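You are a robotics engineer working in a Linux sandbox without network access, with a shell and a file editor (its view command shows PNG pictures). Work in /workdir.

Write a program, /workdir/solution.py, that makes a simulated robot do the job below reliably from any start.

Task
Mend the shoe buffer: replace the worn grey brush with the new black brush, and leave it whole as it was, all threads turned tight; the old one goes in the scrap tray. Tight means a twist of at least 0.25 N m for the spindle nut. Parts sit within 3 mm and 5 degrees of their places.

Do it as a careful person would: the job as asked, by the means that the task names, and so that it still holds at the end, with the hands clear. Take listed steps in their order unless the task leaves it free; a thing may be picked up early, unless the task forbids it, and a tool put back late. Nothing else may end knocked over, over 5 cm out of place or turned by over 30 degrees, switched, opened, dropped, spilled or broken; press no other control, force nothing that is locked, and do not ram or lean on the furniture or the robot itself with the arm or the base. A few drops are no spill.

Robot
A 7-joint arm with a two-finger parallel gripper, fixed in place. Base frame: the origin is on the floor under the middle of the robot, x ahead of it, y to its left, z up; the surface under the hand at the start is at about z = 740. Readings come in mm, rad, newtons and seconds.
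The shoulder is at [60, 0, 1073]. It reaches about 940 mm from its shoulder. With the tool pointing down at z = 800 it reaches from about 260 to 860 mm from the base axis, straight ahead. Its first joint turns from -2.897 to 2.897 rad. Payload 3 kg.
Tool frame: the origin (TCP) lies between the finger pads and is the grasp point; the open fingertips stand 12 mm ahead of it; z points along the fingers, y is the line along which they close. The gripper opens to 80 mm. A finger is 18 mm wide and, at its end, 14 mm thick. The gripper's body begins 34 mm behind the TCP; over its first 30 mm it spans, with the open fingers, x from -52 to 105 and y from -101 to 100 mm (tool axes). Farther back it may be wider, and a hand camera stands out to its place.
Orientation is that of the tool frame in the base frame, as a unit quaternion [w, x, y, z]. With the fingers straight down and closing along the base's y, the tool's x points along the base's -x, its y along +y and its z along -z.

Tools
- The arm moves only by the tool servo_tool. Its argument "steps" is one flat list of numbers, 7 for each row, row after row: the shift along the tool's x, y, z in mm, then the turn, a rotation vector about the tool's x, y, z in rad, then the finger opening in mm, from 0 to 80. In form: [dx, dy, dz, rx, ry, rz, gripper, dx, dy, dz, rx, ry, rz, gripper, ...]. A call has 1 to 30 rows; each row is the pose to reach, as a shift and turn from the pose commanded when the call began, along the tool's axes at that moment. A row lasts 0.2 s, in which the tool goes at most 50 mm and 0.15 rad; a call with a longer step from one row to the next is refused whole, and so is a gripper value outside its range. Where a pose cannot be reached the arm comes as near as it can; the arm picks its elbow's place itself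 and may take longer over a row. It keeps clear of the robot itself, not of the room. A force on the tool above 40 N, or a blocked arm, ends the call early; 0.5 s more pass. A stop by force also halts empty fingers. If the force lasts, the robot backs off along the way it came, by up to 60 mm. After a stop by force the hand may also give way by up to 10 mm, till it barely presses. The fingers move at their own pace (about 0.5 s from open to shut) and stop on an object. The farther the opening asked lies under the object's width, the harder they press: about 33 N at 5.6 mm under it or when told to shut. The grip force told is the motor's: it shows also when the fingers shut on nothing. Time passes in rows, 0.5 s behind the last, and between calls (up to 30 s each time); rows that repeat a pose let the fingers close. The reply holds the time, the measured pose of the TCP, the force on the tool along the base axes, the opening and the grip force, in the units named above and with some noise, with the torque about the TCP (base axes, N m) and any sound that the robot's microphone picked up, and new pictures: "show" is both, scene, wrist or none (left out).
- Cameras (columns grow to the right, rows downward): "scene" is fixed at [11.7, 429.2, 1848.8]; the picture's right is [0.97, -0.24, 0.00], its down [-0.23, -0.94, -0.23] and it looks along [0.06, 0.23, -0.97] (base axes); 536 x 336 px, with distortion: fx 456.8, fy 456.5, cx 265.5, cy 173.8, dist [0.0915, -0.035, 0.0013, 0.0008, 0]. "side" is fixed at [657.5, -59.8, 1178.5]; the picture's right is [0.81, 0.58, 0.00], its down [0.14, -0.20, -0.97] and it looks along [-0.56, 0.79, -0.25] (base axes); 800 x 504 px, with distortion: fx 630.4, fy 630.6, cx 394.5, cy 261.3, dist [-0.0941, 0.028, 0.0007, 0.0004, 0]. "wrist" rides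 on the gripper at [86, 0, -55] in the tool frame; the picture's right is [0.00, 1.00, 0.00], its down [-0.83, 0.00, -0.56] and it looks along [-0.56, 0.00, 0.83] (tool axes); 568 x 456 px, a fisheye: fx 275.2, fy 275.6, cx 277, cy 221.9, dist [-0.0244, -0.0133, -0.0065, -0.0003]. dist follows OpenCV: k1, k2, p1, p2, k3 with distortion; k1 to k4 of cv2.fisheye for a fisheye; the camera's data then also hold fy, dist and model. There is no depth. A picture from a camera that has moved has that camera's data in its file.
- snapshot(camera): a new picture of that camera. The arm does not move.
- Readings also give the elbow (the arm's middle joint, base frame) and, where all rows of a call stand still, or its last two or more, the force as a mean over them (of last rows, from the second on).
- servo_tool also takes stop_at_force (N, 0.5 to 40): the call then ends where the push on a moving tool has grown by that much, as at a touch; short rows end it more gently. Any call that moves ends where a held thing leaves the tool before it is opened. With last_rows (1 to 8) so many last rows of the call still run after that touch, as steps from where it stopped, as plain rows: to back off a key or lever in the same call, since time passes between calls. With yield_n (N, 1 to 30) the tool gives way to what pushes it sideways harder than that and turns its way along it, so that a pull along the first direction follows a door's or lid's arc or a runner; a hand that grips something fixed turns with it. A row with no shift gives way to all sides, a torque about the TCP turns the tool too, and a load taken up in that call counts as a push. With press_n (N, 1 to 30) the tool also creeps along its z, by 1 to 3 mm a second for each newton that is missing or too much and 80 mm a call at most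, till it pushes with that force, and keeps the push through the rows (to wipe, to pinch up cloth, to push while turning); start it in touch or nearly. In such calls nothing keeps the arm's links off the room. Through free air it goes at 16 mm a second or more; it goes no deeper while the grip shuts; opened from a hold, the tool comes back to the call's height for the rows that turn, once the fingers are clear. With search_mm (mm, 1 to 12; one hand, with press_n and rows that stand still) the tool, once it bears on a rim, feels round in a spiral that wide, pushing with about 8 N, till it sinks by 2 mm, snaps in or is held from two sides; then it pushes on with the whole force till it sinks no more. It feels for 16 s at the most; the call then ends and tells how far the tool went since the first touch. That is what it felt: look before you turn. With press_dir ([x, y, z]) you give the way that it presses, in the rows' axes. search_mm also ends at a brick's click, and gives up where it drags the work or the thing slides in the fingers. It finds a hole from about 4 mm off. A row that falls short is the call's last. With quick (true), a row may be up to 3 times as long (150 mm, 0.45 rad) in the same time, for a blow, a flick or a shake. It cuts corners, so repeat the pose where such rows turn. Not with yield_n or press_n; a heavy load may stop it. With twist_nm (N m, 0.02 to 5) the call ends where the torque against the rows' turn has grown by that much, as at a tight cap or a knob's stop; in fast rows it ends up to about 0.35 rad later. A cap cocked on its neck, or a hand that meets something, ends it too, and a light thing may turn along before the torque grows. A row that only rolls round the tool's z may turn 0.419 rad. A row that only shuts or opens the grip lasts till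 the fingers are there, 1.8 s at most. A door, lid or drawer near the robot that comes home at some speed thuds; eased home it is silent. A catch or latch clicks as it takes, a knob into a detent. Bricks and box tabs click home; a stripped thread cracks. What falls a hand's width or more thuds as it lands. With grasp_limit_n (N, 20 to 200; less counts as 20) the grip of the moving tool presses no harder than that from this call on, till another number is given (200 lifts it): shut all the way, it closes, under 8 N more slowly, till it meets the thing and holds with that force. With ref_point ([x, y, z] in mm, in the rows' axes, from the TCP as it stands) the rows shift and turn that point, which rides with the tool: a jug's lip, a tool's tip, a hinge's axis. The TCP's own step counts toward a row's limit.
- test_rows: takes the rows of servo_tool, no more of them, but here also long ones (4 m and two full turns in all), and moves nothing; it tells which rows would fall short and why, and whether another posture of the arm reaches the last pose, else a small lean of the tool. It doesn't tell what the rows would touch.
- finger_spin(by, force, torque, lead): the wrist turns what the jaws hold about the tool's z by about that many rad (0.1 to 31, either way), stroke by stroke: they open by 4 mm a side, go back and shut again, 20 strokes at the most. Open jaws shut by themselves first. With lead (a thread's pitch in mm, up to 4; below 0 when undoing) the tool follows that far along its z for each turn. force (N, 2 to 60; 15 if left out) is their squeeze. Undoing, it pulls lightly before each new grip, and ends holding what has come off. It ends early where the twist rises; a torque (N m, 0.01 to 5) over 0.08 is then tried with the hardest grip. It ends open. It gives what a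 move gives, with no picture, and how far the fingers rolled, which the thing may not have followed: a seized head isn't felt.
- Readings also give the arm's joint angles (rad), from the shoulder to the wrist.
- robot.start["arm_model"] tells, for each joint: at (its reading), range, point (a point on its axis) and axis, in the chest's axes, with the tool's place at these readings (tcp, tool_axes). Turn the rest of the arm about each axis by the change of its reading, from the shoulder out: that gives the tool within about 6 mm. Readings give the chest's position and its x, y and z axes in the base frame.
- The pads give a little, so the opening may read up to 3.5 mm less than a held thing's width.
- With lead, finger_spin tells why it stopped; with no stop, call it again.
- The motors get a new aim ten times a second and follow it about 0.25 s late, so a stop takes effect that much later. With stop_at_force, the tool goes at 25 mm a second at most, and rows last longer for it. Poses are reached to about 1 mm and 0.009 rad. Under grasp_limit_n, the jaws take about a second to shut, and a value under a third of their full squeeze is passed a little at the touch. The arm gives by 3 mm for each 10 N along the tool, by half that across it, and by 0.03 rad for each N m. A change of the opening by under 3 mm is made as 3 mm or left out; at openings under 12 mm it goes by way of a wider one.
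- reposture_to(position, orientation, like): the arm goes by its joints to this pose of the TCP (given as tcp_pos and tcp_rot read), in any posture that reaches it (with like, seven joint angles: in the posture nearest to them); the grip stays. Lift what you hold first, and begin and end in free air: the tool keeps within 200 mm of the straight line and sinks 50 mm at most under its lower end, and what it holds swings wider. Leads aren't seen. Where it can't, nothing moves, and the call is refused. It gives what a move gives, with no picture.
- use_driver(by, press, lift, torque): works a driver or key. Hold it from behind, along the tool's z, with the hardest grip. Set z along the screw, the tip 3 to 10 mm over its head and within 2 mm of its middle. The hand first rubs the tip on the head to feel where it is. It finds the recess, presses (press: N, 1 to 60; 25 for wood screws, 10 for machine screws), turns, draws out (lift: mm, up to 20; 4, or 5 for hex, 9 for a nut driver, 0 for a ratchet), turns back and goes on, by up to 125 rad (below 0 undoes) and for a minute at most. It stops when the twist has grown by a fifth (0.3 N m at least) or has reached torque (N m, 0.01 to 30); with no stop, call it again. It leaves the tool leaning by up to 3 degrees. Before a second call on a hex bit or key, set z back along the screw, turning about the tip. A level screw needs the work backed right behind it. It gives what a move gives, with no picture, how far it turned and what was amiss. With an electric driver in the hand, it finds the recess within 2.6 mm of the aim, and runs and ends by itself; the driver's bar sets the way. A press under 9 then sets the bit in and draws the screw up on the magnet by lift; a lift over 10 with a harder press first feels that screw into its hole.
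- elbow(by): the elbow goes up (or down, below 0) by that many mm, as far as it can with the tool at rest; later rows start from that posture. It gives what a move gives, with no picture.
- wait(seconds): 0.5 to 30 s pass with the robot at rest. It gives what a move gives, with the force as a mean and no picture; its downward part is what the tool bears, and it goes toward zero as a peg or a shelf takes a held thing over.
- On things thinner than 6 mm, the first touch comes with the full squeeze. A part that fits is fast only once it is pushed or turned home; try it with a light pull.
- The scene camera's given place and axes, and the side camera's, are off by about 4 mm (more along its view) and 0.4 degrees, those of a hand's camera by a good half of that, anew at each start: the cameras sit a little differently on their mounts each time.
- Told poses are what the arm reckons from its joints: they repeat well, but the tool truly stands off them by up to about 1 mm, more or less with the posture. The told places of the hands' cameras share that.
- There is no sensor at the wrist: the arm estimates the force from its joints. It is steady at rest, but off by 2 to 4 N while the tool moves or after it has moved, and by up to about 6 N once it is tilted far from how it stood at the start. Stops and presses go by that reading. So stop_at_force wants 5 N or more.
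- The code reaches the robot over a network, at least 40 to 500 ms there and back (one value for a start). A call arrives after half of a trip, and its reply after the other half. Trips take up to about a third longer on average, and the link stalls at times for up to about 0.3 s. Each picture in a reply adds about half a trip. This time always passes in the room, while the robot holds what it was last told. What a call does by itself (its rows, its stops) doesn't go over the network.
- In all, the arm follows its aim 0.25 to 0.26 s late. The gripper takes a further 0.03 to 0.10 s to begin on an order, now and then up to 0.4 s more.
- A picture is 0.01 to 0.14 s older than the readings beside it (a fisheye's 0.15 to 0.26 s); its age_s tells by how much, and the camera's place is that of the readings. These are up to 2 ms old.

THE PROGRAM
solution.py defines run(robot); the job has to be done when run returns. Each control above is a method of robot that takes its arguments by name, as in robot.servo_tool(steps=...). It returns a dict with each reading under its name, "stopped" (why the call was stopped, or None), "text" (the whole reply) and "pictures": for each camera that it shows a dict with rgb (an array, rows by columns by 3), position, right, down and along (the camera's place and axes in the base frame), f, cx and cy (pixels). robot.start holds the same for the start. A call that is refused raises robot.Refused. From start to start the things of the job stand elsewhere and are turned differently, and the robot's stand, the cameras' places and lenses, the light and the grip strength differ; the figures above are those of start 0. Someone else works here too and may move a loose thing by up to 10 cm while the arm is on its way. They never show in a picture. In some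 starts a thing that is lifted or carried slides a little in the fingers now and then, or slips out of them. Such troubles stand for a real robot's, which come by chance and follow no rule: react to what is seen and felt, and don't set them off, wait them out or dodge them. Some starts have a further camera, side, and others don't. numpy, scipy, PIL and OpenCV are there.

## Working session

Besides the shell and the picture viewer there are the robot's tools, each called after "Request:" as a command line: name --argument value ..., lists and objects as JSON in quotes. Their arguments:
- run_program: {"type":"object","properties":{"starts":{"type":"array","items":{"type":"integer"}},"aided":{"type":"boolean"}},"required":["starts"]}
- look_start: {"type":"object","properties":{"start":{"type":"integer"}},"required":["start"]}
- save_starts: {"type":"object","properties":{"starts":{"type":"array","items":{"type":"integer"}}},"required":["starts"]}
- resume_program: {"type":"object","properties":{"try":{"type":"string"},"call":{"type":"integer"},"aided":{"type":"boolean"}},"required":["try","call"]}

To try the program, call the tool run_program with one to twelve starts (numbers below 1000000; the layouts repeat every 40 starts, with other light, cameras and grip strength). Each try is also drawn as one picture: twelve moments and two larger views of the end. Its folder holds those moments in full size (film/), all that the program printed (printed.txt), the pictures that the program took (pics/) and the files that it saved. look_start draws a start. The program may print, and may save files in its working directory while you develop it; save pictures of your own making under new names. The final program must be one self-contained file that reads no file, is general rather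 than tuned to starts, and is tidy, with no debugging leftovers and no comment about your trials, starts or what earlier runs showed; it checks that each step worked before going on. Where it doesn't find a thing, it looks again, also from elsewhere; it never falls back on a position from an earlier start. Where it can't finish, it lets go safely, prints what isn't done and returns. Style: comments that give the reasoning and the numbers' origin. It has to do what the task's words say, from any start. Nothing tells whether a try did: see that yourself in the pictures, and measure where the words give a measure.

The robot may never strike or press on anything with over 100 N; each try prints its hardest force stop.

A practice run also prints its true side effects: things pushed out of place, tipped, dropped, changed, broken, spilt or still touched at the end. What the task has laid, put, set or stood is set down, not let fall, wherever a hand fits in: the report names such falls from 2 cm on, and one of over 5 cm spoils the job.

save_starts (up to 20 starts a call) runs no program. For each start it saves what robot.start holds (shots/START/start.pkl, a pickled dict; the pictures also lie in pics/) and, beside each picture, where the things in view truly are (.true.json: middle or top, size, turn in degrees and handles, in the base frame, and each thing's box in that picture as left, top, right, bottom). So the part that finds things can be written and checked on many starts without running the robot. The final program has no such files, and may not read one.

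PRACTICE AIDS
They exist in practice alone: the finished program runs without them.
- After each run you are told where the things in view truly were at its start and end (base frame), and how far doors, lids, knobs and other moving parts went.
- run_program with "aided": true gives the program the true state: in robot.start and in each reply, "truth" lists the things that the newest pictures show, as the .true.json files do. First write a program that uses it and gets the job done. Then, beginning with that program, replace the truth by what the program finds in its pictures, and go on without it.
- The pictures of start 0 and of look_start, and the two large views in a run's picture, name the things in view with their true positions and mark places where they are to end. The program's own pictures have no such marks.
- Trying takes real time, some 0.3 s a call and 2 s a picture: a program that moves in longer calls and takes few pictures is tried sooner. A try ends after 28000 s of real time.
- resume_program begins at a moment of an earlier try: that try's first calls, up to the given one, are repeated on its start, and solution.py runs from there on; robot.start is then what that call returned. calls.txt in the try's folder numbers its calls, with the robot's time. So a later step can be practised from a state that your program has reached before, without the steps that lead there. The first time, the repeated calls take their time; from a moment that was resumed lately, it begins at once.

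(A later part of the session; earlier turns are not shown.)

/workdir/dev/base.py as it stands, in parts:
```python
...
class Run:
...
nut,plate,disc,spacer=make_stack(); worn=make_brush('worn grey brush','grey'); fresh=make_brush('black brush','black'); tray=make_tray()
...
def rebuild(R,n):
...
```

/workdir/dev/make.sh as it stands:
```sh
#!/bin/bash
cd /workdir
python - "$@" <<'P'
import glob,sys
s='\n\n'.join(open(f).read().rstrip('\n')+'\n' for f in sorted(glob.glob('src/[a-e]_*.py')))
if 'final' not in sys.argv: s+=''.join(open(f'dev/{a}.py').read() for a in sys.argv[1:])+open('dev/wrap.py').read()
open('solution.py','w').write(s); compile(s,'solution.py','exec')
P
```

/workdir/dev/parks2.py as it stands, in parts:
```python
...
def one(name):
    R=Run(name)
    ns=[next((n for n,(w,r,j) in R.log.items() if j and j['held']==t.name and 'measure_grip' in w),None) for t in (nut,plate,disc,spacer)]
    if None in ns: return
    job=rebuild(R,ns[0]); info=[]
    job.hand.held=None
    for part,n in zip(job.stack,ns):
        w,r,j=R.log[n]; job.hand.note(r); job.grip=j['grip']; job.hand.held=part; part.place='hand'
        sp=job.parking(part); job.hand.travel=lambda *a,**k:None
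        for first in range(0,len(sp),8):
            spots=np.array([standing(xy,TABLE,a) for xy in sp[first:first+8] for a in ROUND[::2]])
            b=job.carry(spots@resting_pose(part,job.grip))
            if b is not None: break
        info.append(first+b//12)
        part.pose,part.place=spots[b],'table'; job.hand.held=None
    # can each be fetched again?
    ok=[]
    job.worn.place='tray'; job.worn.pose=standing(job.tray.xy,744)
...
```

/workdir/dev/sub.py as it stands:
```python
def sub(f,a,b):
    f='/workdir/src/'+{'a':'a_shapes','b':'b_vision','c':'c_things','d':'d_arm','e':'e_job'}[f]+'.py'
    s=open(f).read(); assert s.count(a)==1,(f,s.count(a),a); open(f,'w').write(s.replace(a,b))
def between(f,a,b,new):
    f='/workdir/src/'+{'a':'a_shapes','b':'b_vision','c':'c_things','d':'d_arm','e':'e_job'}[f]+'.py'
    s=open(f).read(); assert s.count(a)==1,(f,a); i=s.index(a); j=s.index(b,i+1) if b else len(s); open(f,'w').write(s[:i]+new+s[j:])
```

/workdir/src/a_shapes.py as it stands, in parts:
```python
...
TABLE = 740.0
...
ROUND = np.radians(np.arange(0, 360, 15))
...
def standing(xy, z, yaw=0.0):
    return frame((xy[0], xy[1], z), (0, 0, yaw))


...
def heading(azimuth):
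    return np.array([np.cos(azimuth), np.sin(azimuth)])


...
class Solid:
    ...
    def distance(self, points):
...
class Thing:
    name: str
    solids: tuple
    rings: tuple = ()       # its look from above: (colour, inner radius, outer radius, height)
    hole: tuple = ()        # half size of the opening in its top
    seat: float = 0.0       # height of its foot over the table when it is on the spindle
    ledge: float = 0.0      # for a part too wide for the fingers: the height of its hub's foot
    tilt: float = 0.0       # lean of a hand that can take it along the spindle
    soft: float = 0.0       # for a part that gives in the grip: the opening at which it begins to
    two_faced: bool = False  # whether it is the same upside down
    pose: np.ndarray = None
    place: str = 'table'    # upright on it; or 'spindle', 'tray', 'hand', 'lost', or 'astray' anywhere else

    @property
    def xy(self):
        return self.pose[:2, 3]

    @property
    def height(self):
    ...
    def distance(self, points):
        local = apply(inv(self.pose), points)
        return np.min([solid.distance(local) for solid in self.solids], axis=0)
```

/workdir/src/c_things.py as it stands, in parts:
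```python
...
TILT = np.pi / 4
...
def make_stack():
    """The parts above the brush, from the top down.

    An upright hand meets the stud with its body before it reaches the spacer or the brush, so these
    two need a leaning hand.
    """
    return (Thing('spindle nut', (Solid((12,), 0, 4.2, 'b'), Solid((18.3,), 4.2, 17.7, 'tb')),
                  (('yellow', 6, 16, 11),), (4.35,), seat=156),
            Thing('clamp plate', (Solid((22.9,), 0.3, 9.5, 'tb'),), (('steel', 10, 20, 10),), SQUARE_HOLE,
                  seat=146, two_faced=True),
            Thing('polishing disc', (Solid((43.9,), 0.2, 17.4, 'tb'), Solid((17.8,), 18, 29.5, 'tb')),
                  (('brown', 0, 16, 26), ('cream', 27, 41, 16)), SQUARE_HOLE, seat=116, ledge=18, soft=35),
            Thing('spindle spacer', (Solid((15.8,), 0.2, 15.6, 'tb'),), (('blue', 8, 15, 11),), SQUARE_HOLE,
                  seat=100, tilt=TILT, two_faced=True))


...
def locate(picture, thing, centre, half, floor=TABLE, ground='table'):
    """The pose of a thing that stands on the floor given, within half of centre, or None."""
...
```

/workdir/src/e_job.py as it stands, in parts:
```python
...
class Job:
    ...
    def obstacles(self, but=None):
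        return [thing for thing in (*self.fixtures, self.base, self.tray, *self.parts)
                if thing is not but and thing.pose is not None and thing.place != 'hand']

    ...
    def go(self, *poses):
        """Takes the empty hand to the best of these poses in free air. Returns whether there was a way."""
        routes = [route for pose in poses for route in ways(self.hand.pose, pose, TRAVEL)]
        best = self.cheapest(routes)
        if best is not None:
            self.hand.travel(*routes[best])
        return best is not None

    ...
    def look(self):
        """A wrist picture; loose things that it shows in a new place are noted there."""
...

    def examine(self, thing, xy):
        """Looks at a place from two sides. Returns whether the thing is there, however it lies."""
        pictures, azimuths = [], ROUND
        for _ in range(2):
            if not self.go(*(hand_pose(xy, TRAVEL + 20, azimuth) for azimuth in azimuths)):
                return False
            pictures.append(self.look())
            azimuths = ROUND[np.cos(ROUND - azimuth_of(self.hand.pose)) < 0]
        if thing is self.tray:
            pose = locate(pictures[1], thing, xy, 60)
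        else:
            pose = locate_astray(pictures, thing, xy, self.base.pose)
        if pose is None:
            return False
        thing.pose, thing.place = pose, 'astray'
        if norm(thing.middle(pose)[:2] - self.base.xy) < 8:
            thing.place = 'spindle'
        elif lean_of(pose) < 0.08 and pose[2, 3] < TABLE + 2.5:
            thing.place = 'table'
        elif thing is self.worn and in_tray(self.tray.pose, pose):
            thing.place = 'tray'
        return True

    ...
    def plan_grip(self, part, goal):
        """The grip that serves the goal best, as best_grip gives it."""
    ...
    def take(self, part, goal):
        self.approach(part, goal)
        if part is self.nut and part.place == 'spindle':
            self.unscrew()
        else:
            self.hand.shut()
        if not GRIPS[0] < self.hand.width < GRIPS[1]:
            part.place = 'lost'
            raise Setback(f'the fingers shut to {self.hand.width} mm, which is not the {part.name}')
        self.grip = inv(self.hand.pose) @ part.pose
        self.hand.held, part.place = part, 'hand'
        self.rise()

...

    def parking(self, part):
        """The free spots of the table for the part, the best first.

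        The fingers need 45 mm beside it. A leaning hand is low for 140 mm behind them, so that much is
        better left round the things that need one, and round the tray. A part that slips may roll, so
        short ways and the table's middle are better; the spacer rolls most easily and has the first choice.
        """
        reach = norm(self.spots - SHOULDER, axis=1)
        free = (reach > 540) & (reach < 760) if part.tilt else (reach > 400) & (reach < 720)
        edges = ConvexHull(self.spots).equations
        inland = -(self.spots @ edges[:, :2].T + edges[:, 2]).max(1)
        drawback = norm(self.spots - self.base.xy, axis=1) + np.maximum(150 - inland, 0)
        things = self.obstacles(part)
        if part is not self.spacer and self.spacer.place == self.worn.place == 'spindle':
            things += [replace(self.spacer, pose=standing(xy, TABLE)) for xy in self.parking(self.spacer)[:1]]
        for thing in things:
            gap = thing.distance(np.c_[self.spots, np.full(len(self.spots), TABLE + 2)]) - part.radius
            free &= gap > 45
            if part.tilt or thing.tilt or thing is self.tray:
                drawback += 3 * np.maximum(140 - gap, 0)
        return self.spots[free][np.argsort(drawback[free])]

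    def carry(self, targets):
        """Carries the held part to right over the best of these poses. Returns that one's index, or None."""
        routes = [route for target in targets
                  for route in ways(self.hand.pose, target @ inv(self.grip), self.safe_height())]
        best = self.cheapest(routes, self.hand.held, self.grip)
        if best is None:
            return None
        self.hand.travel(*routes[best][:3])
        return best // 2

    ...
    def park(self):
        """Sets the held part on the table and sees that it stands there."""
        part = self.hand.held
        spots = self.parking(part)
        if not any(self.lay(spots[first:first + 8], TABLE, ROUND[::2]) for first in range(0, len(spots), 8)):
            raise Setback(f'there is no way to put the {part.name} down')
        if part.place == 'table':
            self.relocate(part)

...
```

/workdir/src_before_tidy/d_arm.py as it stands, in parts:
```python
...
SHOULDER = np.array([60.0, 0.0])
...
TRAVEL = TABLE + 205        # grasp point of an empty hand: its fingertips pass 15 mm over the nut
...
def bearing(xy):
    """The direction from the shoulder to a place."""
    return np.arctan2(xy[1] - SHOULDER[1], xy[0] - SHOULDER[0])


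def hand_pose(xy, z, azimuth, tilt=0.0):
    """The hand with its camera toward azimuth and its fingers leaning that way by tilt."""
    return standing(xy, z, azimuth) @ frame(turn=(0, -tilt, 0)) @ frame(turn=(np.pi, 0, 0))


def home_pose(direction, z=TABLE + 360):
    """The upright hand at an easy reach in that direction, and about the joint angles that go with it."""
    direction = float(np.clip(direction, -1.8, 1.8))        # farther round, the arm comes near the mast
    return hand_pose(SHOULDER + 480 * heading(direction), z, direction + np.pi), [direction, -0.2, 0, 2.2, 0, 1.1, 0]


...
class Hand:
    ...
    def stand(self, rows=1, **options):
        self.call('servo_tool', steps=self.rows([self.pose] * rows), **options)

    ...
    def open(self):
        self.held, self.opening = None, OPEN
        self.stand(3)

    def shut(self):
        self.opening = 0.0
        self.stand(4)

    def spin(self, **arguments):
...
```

View /tmp/m.png

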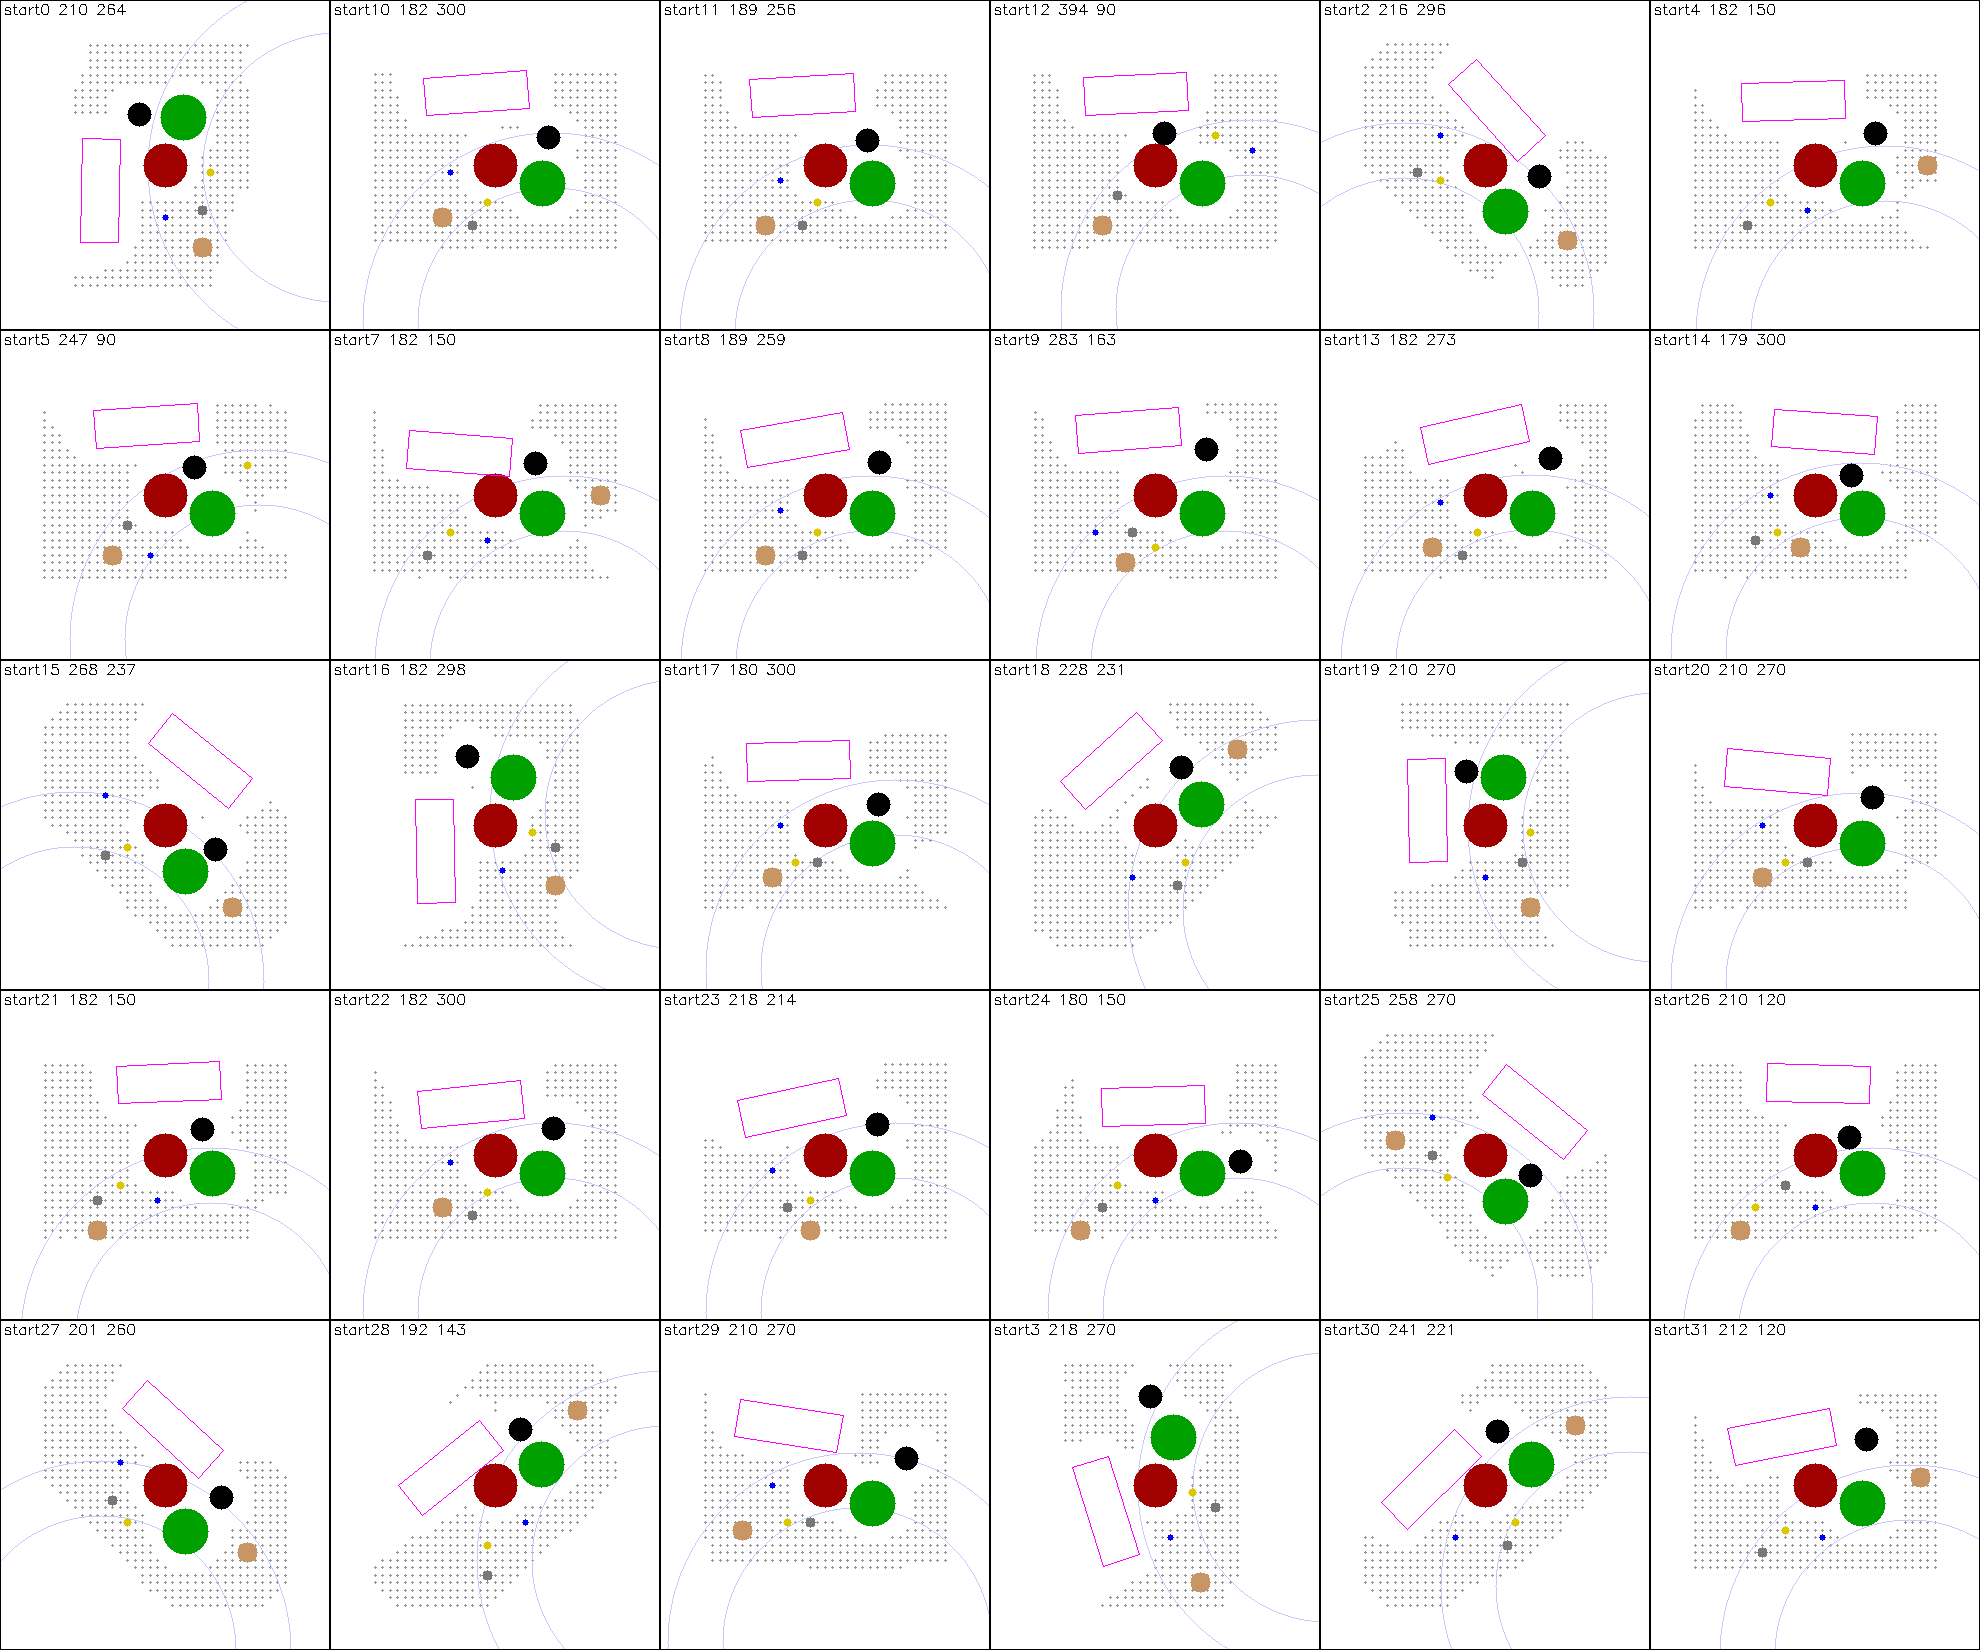

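```bash
cd /workdir; python - <<'P'
exec(open('/workdir/dev/sub.py').read())
between('e',"    def parking(self, part):","    def carry(self, targets):",'''    def parking(self, part):
        """The free spots of the table for the part, the best first.

        The fingers need 45 mm beside it. A leaning hand is low for 100 mm round them, so that much is
        better left round the things that need one, and round the tray. A part that slips may roll, so
        short ways and the table's middle are better; the spacer rolls most easily and has the first choice.
        """
        reach = norm(self.spots - SHOULDER, axis=1)
        free = (reach > 540) & (reach < 760) if part.tilt else (reach > 400) & (reach < 720)
        free &= bearing(self.spots.T) < 2.0     # farther round, the mast is in the arm's way
        edges = ConvexHull(self.spots).equations
        inland = -(self.spots @ edges[:, :2].T + edges[:, 2]).max(1)
        drawback = norm(self.spots - self.base.xy, axis=1) + 2 * np.maximum(150 - inland, 0)
        things = self.obstacles(part)
        if part is not self.spacer and self.spacer.place == self.worn.place == 'spindle':
            things += [replace(self.spacer, pose=standing(xy, TABLE)) for xy in self.parking(self.spacer)[:1]]
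        for thing in things:
            gap = thing.distance(np.c_[self.spots, np.full(len(self.spots), TABLE + 2)]) - part.radius
            free &= gap > 45
            if part.tilt or thing.tilt or thing is self.tray:
                drawback += 3 * np.maximum(100 - gap, 0)
        return self.spots[free][np.argsort(drawback[free])]

''')
sub('e',"spots[first:first + 8], TABLE, ROUND[::2]) for first in range(0, len(spots), 8)","spots[first:first + 4], TABLE, ROUND[::2]) for first in range(0, len(spots), 4)")
P
sed -i 's/len(sp),8/len(sp),4/; s/first+8/first+4/; s/Pool(4)/Pool(2)/' dev/parks2.py; OMP_NUM_THREADS=1 python dev/parks2.py
```

```text
020_start2 [(174, 296), (256, 233), (384, 180), (161, 190)] rank [1, 0, 2, 3] fetch [1, 1, 1, 1, 1]
020_start0 [(152, 180), (192, 174), (276, 187), (152, 314)] rank [0, 3, 2, 0] fetch [1, 1, 1, 1, 1]
020_start10 [(161, 180), (234, 180), (349, 139), (150, 330)] rank [2, 2, 3, 2] fetch [1, 1, 1, 1, 1]
020_start4 [(212, 180), (318, 120), (256, 90), (189, 150)] rank [2, 0, 2, 3] fetch [1, 1, 1, 1, 1]
020_start11 [(189, 256), (258, 164), (375, 128), (152, 174)] rank [2, 2, 0, 3] fetch [1, 1, 1, 1, 1]
020_start5 [(192, 210), (276, 120), (323, 180), (180, 150)] rank [1, 2, 1, 0] fetch [1, 1, 1, 1, 1]
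020_start12 [(192, 210), (241, 240), (296, 120), (150, 180)] rank [1, 0, 1, 2] fetch [1, 1, 1, 1, 1]
020_start7 [(212, 180), (318, 120), (361, 120), (150, 180)] rank [2, 0, 1, 1] fetch [1, 1, 1, 1, 1]
020_start8 [(189, 259), (258, 167), (375, 129), (152, 179)] rank [2, 2, 0, 3] fetch [1, 1, 1, 1, 1]
023_start15 [(182, 221), (276, 175), (403, 180), (150, 184)] rank [3, 1, 2, 3] fetch [1, 1, 1, 1, 1]
020_start9 [(212, 168), (318, 103), (361, 120), (150, 176)] rank [2, 0, 0, 1] fetch [1, 1, 1, 1, 1]
023_start16 [(189, 268), (234, 179), (256, 90), (189, 150)] rank [3, 1, 3, 3] fetch [1, 1, 1, 1, 1]
023_start13 [(189, 268), (258, 176), (375, 134), (152, 180)] rank [2, 3, 0, 3] fetch [1, 1, 1, 1, 1]
023_start17 [(161, 180), (192, 210), (324, 150), (180, 300)] rank [2, 3, 1, 0] fetch [1, 1, 1, 1, 1]
023_start14 [(152, 180), (212, 180), (295, 210), (149, 330)] rank [0, 2, 3, 2] fetch [1, 1, 1, 1, 1]
023_start18 [(182, 215), (276, 164), (403, 180), (150, 179)] rank [2, 1, 2, 2] fetch [1, 1, 1, 1, 1]
023_start19 [(152, 180), (212, 180), (284, 210), (152, 324)] rank [0, 2, 2, 1] fetch [1, 1, 1, 1, 1]
025_start23 [(201, 238), (276, 146), (394, 90), (152, 180)] rank [3, 1, 3, 3] fetch [1, 1, 1, 1, 1]
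023_start20 [(152, 180), (212, 180), (295, 210), (150, 297)] rank [0, 2, 3, 1] fetch [1, 1, 1, 1, 1]
025_start24 [(192, 210), (296, 120), (256, 90), (152, 180)] rank [1, 3, 1, 2] fetch [1, 1, 1, 1, 1]
023_start21 [(216, 210), (174, 180), (324, 150), (182, 150)] rank [3, 0, 0, 0] fetch [1, 1, 1, 1, 1]
025_start25 [(174, 283), (256, 217), (384, 180), (161, 182)] rank [1, 0, 3, 2] fetch [1, 1, 1, 1, 1]
023_start22 [(174, 180), (254, 150), (349, 150), (179, 300)] rank [3, 3, 3, 2] fetch [1, 1, 1, 1, 1]
025_start26 [(212, 180), (318, 120), (256, 90), (189, 150)] rank [1, 0, 3, 3] fetch [1, 1, 1, 1, 1]
025_start29 [(152, 180), (212, 172), (295, 193), (150, 322)] rank [0, 2, 2, 3] fetch [1, 1, 1, 1, 1]
025_start3 [(152, 180), (216, 150), (300, 150), (152, 300)] rank [0, 1, 1, 1] fetch [1, 1, 1, 1, 1]
025_start27 [(182, 219), (271, 153), (408, 150), (169, 161)] rank [2, 0, 3, 0] fetch [1, 1, 1, 1, 1]
025_start30 [(174, 259), (247, 166), (408, 150), (189, 154)] rank [2, 3, 0, 2] fetch [1, 1, 1, 1, 1]
025_start28 [(180, 201), (301, 133), (424, 180), (150, 187)] rank [0, 2, 2, 3] fetch [1, 1, 1, 1, 1]
025_start31 [(216, 150), (331, 150), (342, 60), (182, 150)] rank [0, 0, 1, 1] fetch [1, 1, 1, 1, 1]
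```

View /tmp/m.png

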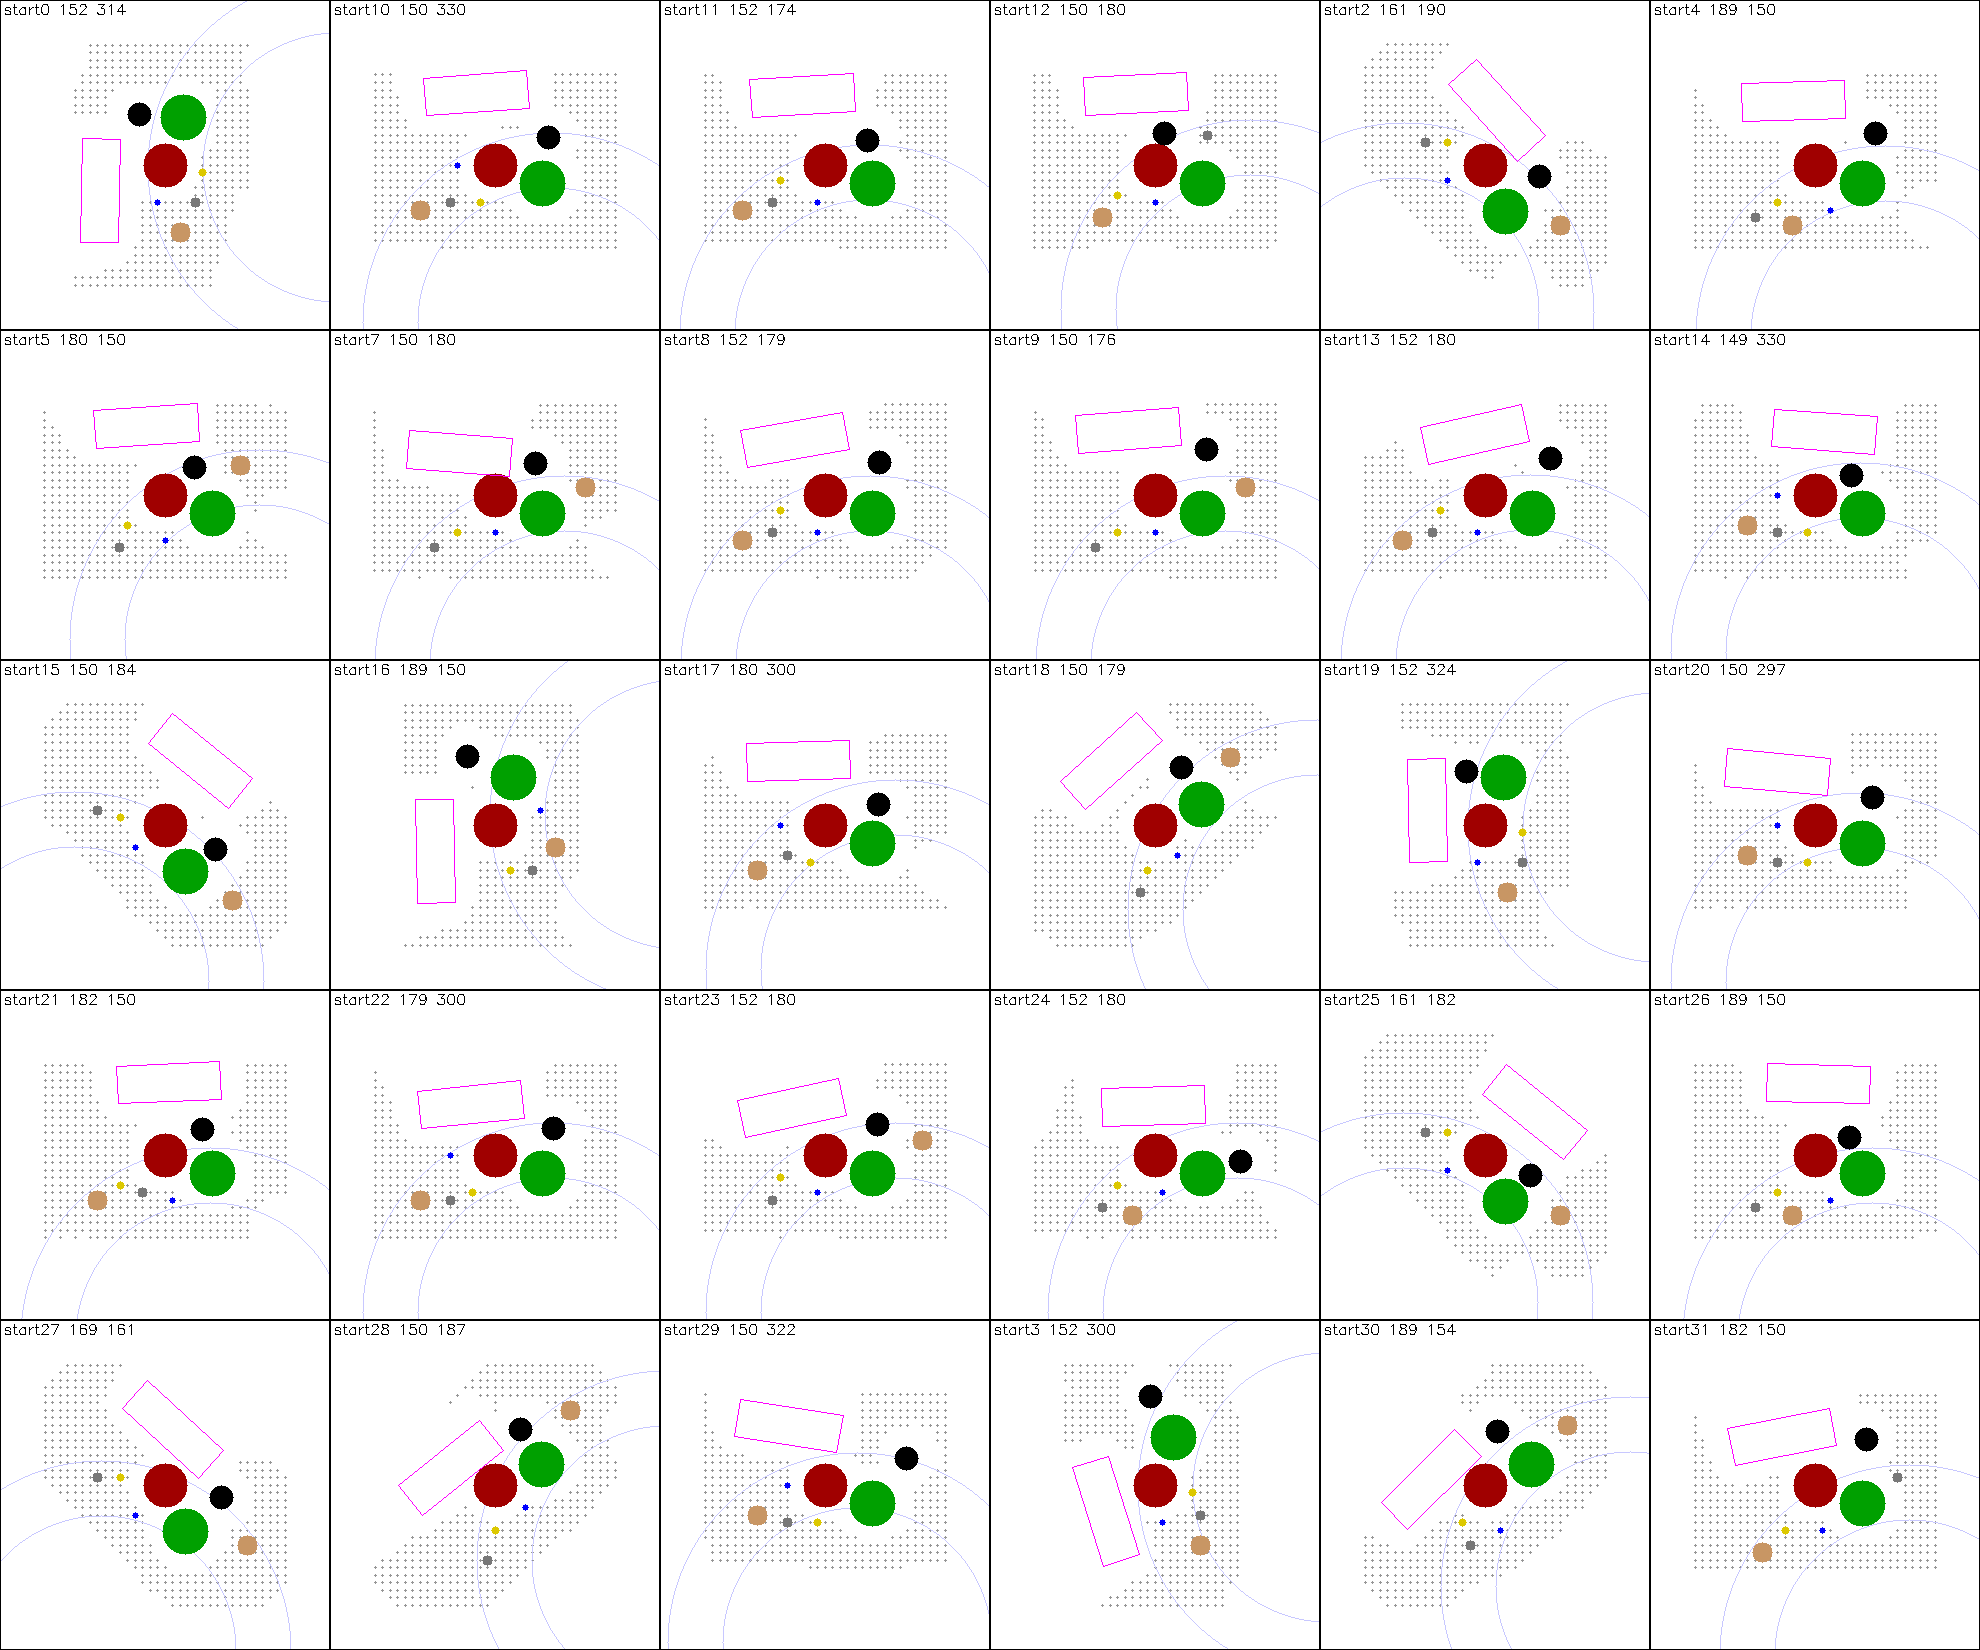

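```bash
cd /workdir; python - <<'P'
exec(open('/workdir/dev/sub.py').read())
sub('a',"""    two_faced: bool = False  # whether it is the same upside down
""","""    squeeze: float = 200.0  # N: the limit of the grip; 200 is none
    two_faced: bool = False  # whether it is the same upside down
""")
sub('c',"""    two need a leaning hand.
""","""    two need a leaning hand. The slanting pads of such a hand flick the light spacer sideways if it
    slips, so it gets the gentlest grip that the robot has.
""")
sub('c',"seat=100, tilt=TILT, two_faced=True))","seat=100, tilt=TILT, squeeze=20, two_faced=True))")
sub('d',"""    def shut(self):
        self.opening = 0.0
        self.stand(4)
""","""    def shut(self, squeeze):
        self.opening = 0.0
        self.stand(4, grasp_limit_n=squeeze)
""")
sub('e',"""        else:
            self.hand.shut()
""","""        else:
            self.hand.shut(part.squeeze)
""")
sub('e',"""                self.hand.shut()
                return
""","""                self.hand.shut(self.nut.squeeze)
                return
""")
between('e',"    def examine(self, thing, xy):","        if thing is self.tray:\n            pose = locate(pictures[1]",'''    def examine(self, thing, xy):
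        """Looks at a place from two sides. Returns whether the thing is there, however it lies."""
        def lookouts(short):
            # The camera is 86 mm to the side of the fingers, so a quarter turn moves it by 120 mm.
            return [hand_pose(xy + short * heading(azimuth), TRAVEL + 20, azimuth) for azimuth in ROUND
                    if all(norm(xy + (short + 86) * heading(azimuth) - other.pose[:2, 3]) > 112 for other in pictures)]

        pictures = []
        for _ in range(2):
            # Where an upright hand can't get over the place, it stops short of it.
            if not any(self.go(*lookouts(short)) for short in (0, 100, 200)):
                return False
            pictures.append(self.look())
''')
s=open('src/e_job.py').read()
s=s.replace("def lookouts(short):","def stands(short):").replace("self.go(*lookouts(short))","self.go(*stands(short))")
open('src/e_job.py','w').write(s)
P
cat > /tmp/far.py <<'P'
import sys; sys.path.insert(0,'/workdir/dev')
from base import *
R=Run('025_start23'); n=next(n for n,(w,r,j) in R.log.items() if j and j['held']=='worn grey brush'); job=rebuild(R,n); job.hand.held=None; job.worn.place='tray'
for xy in ([881,63],[930,0],[960,-50],[990,-50]):
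  for part in (job.spacer,job.nut):
    xy=np.array(xy,float); old=part.pose; part.pose=standing(xy,TABLE); part.place='table'
    home,post=home_pose(bearing(xy)); J=np.array([post],float)
    for _ in range(5): J,_r=job.arm.reach(J,home[None])
    job.hand.pose=home; job.hand.joints=J[0]; job.hand.travel=lambda *a,**k:None
    p=job.plan_grip(part,'spindle')
    print(xy,int(norm(xy-SHOULDER)),part.name,p and np.degrees(p[:2]).round(),[job.go(*[hand_pose(xy+s*heading(a),TRAVEL+20,a) for a in ROUND]) for s in (0,100,200)])
    part.pose=old
P
python /tmp/far.py; dev/make.sh; awk 'length>120{print FILENAME": "FNR": "length}' src/*.py
```

```text
[881.  63.] 823 spindle spacer None [False, True, True]
[881.  63.] 823 spindle nut None [False, True, True]
[930.   0.] 870 spindle spacer [ 0. 45.] [False, True, True]
[930.   0.] 870 spindle nut [ 0. 45.] [False, True, True]
[960. -50.] 901 spindle spacer None [False, False, True]
[960. -50.] 901 spindle nut None [False, False, True]
[990. -50.] 931 spindle spacer None [False, False, True]
[990. -50.] 931 spindle nut None [False, False, True]
```

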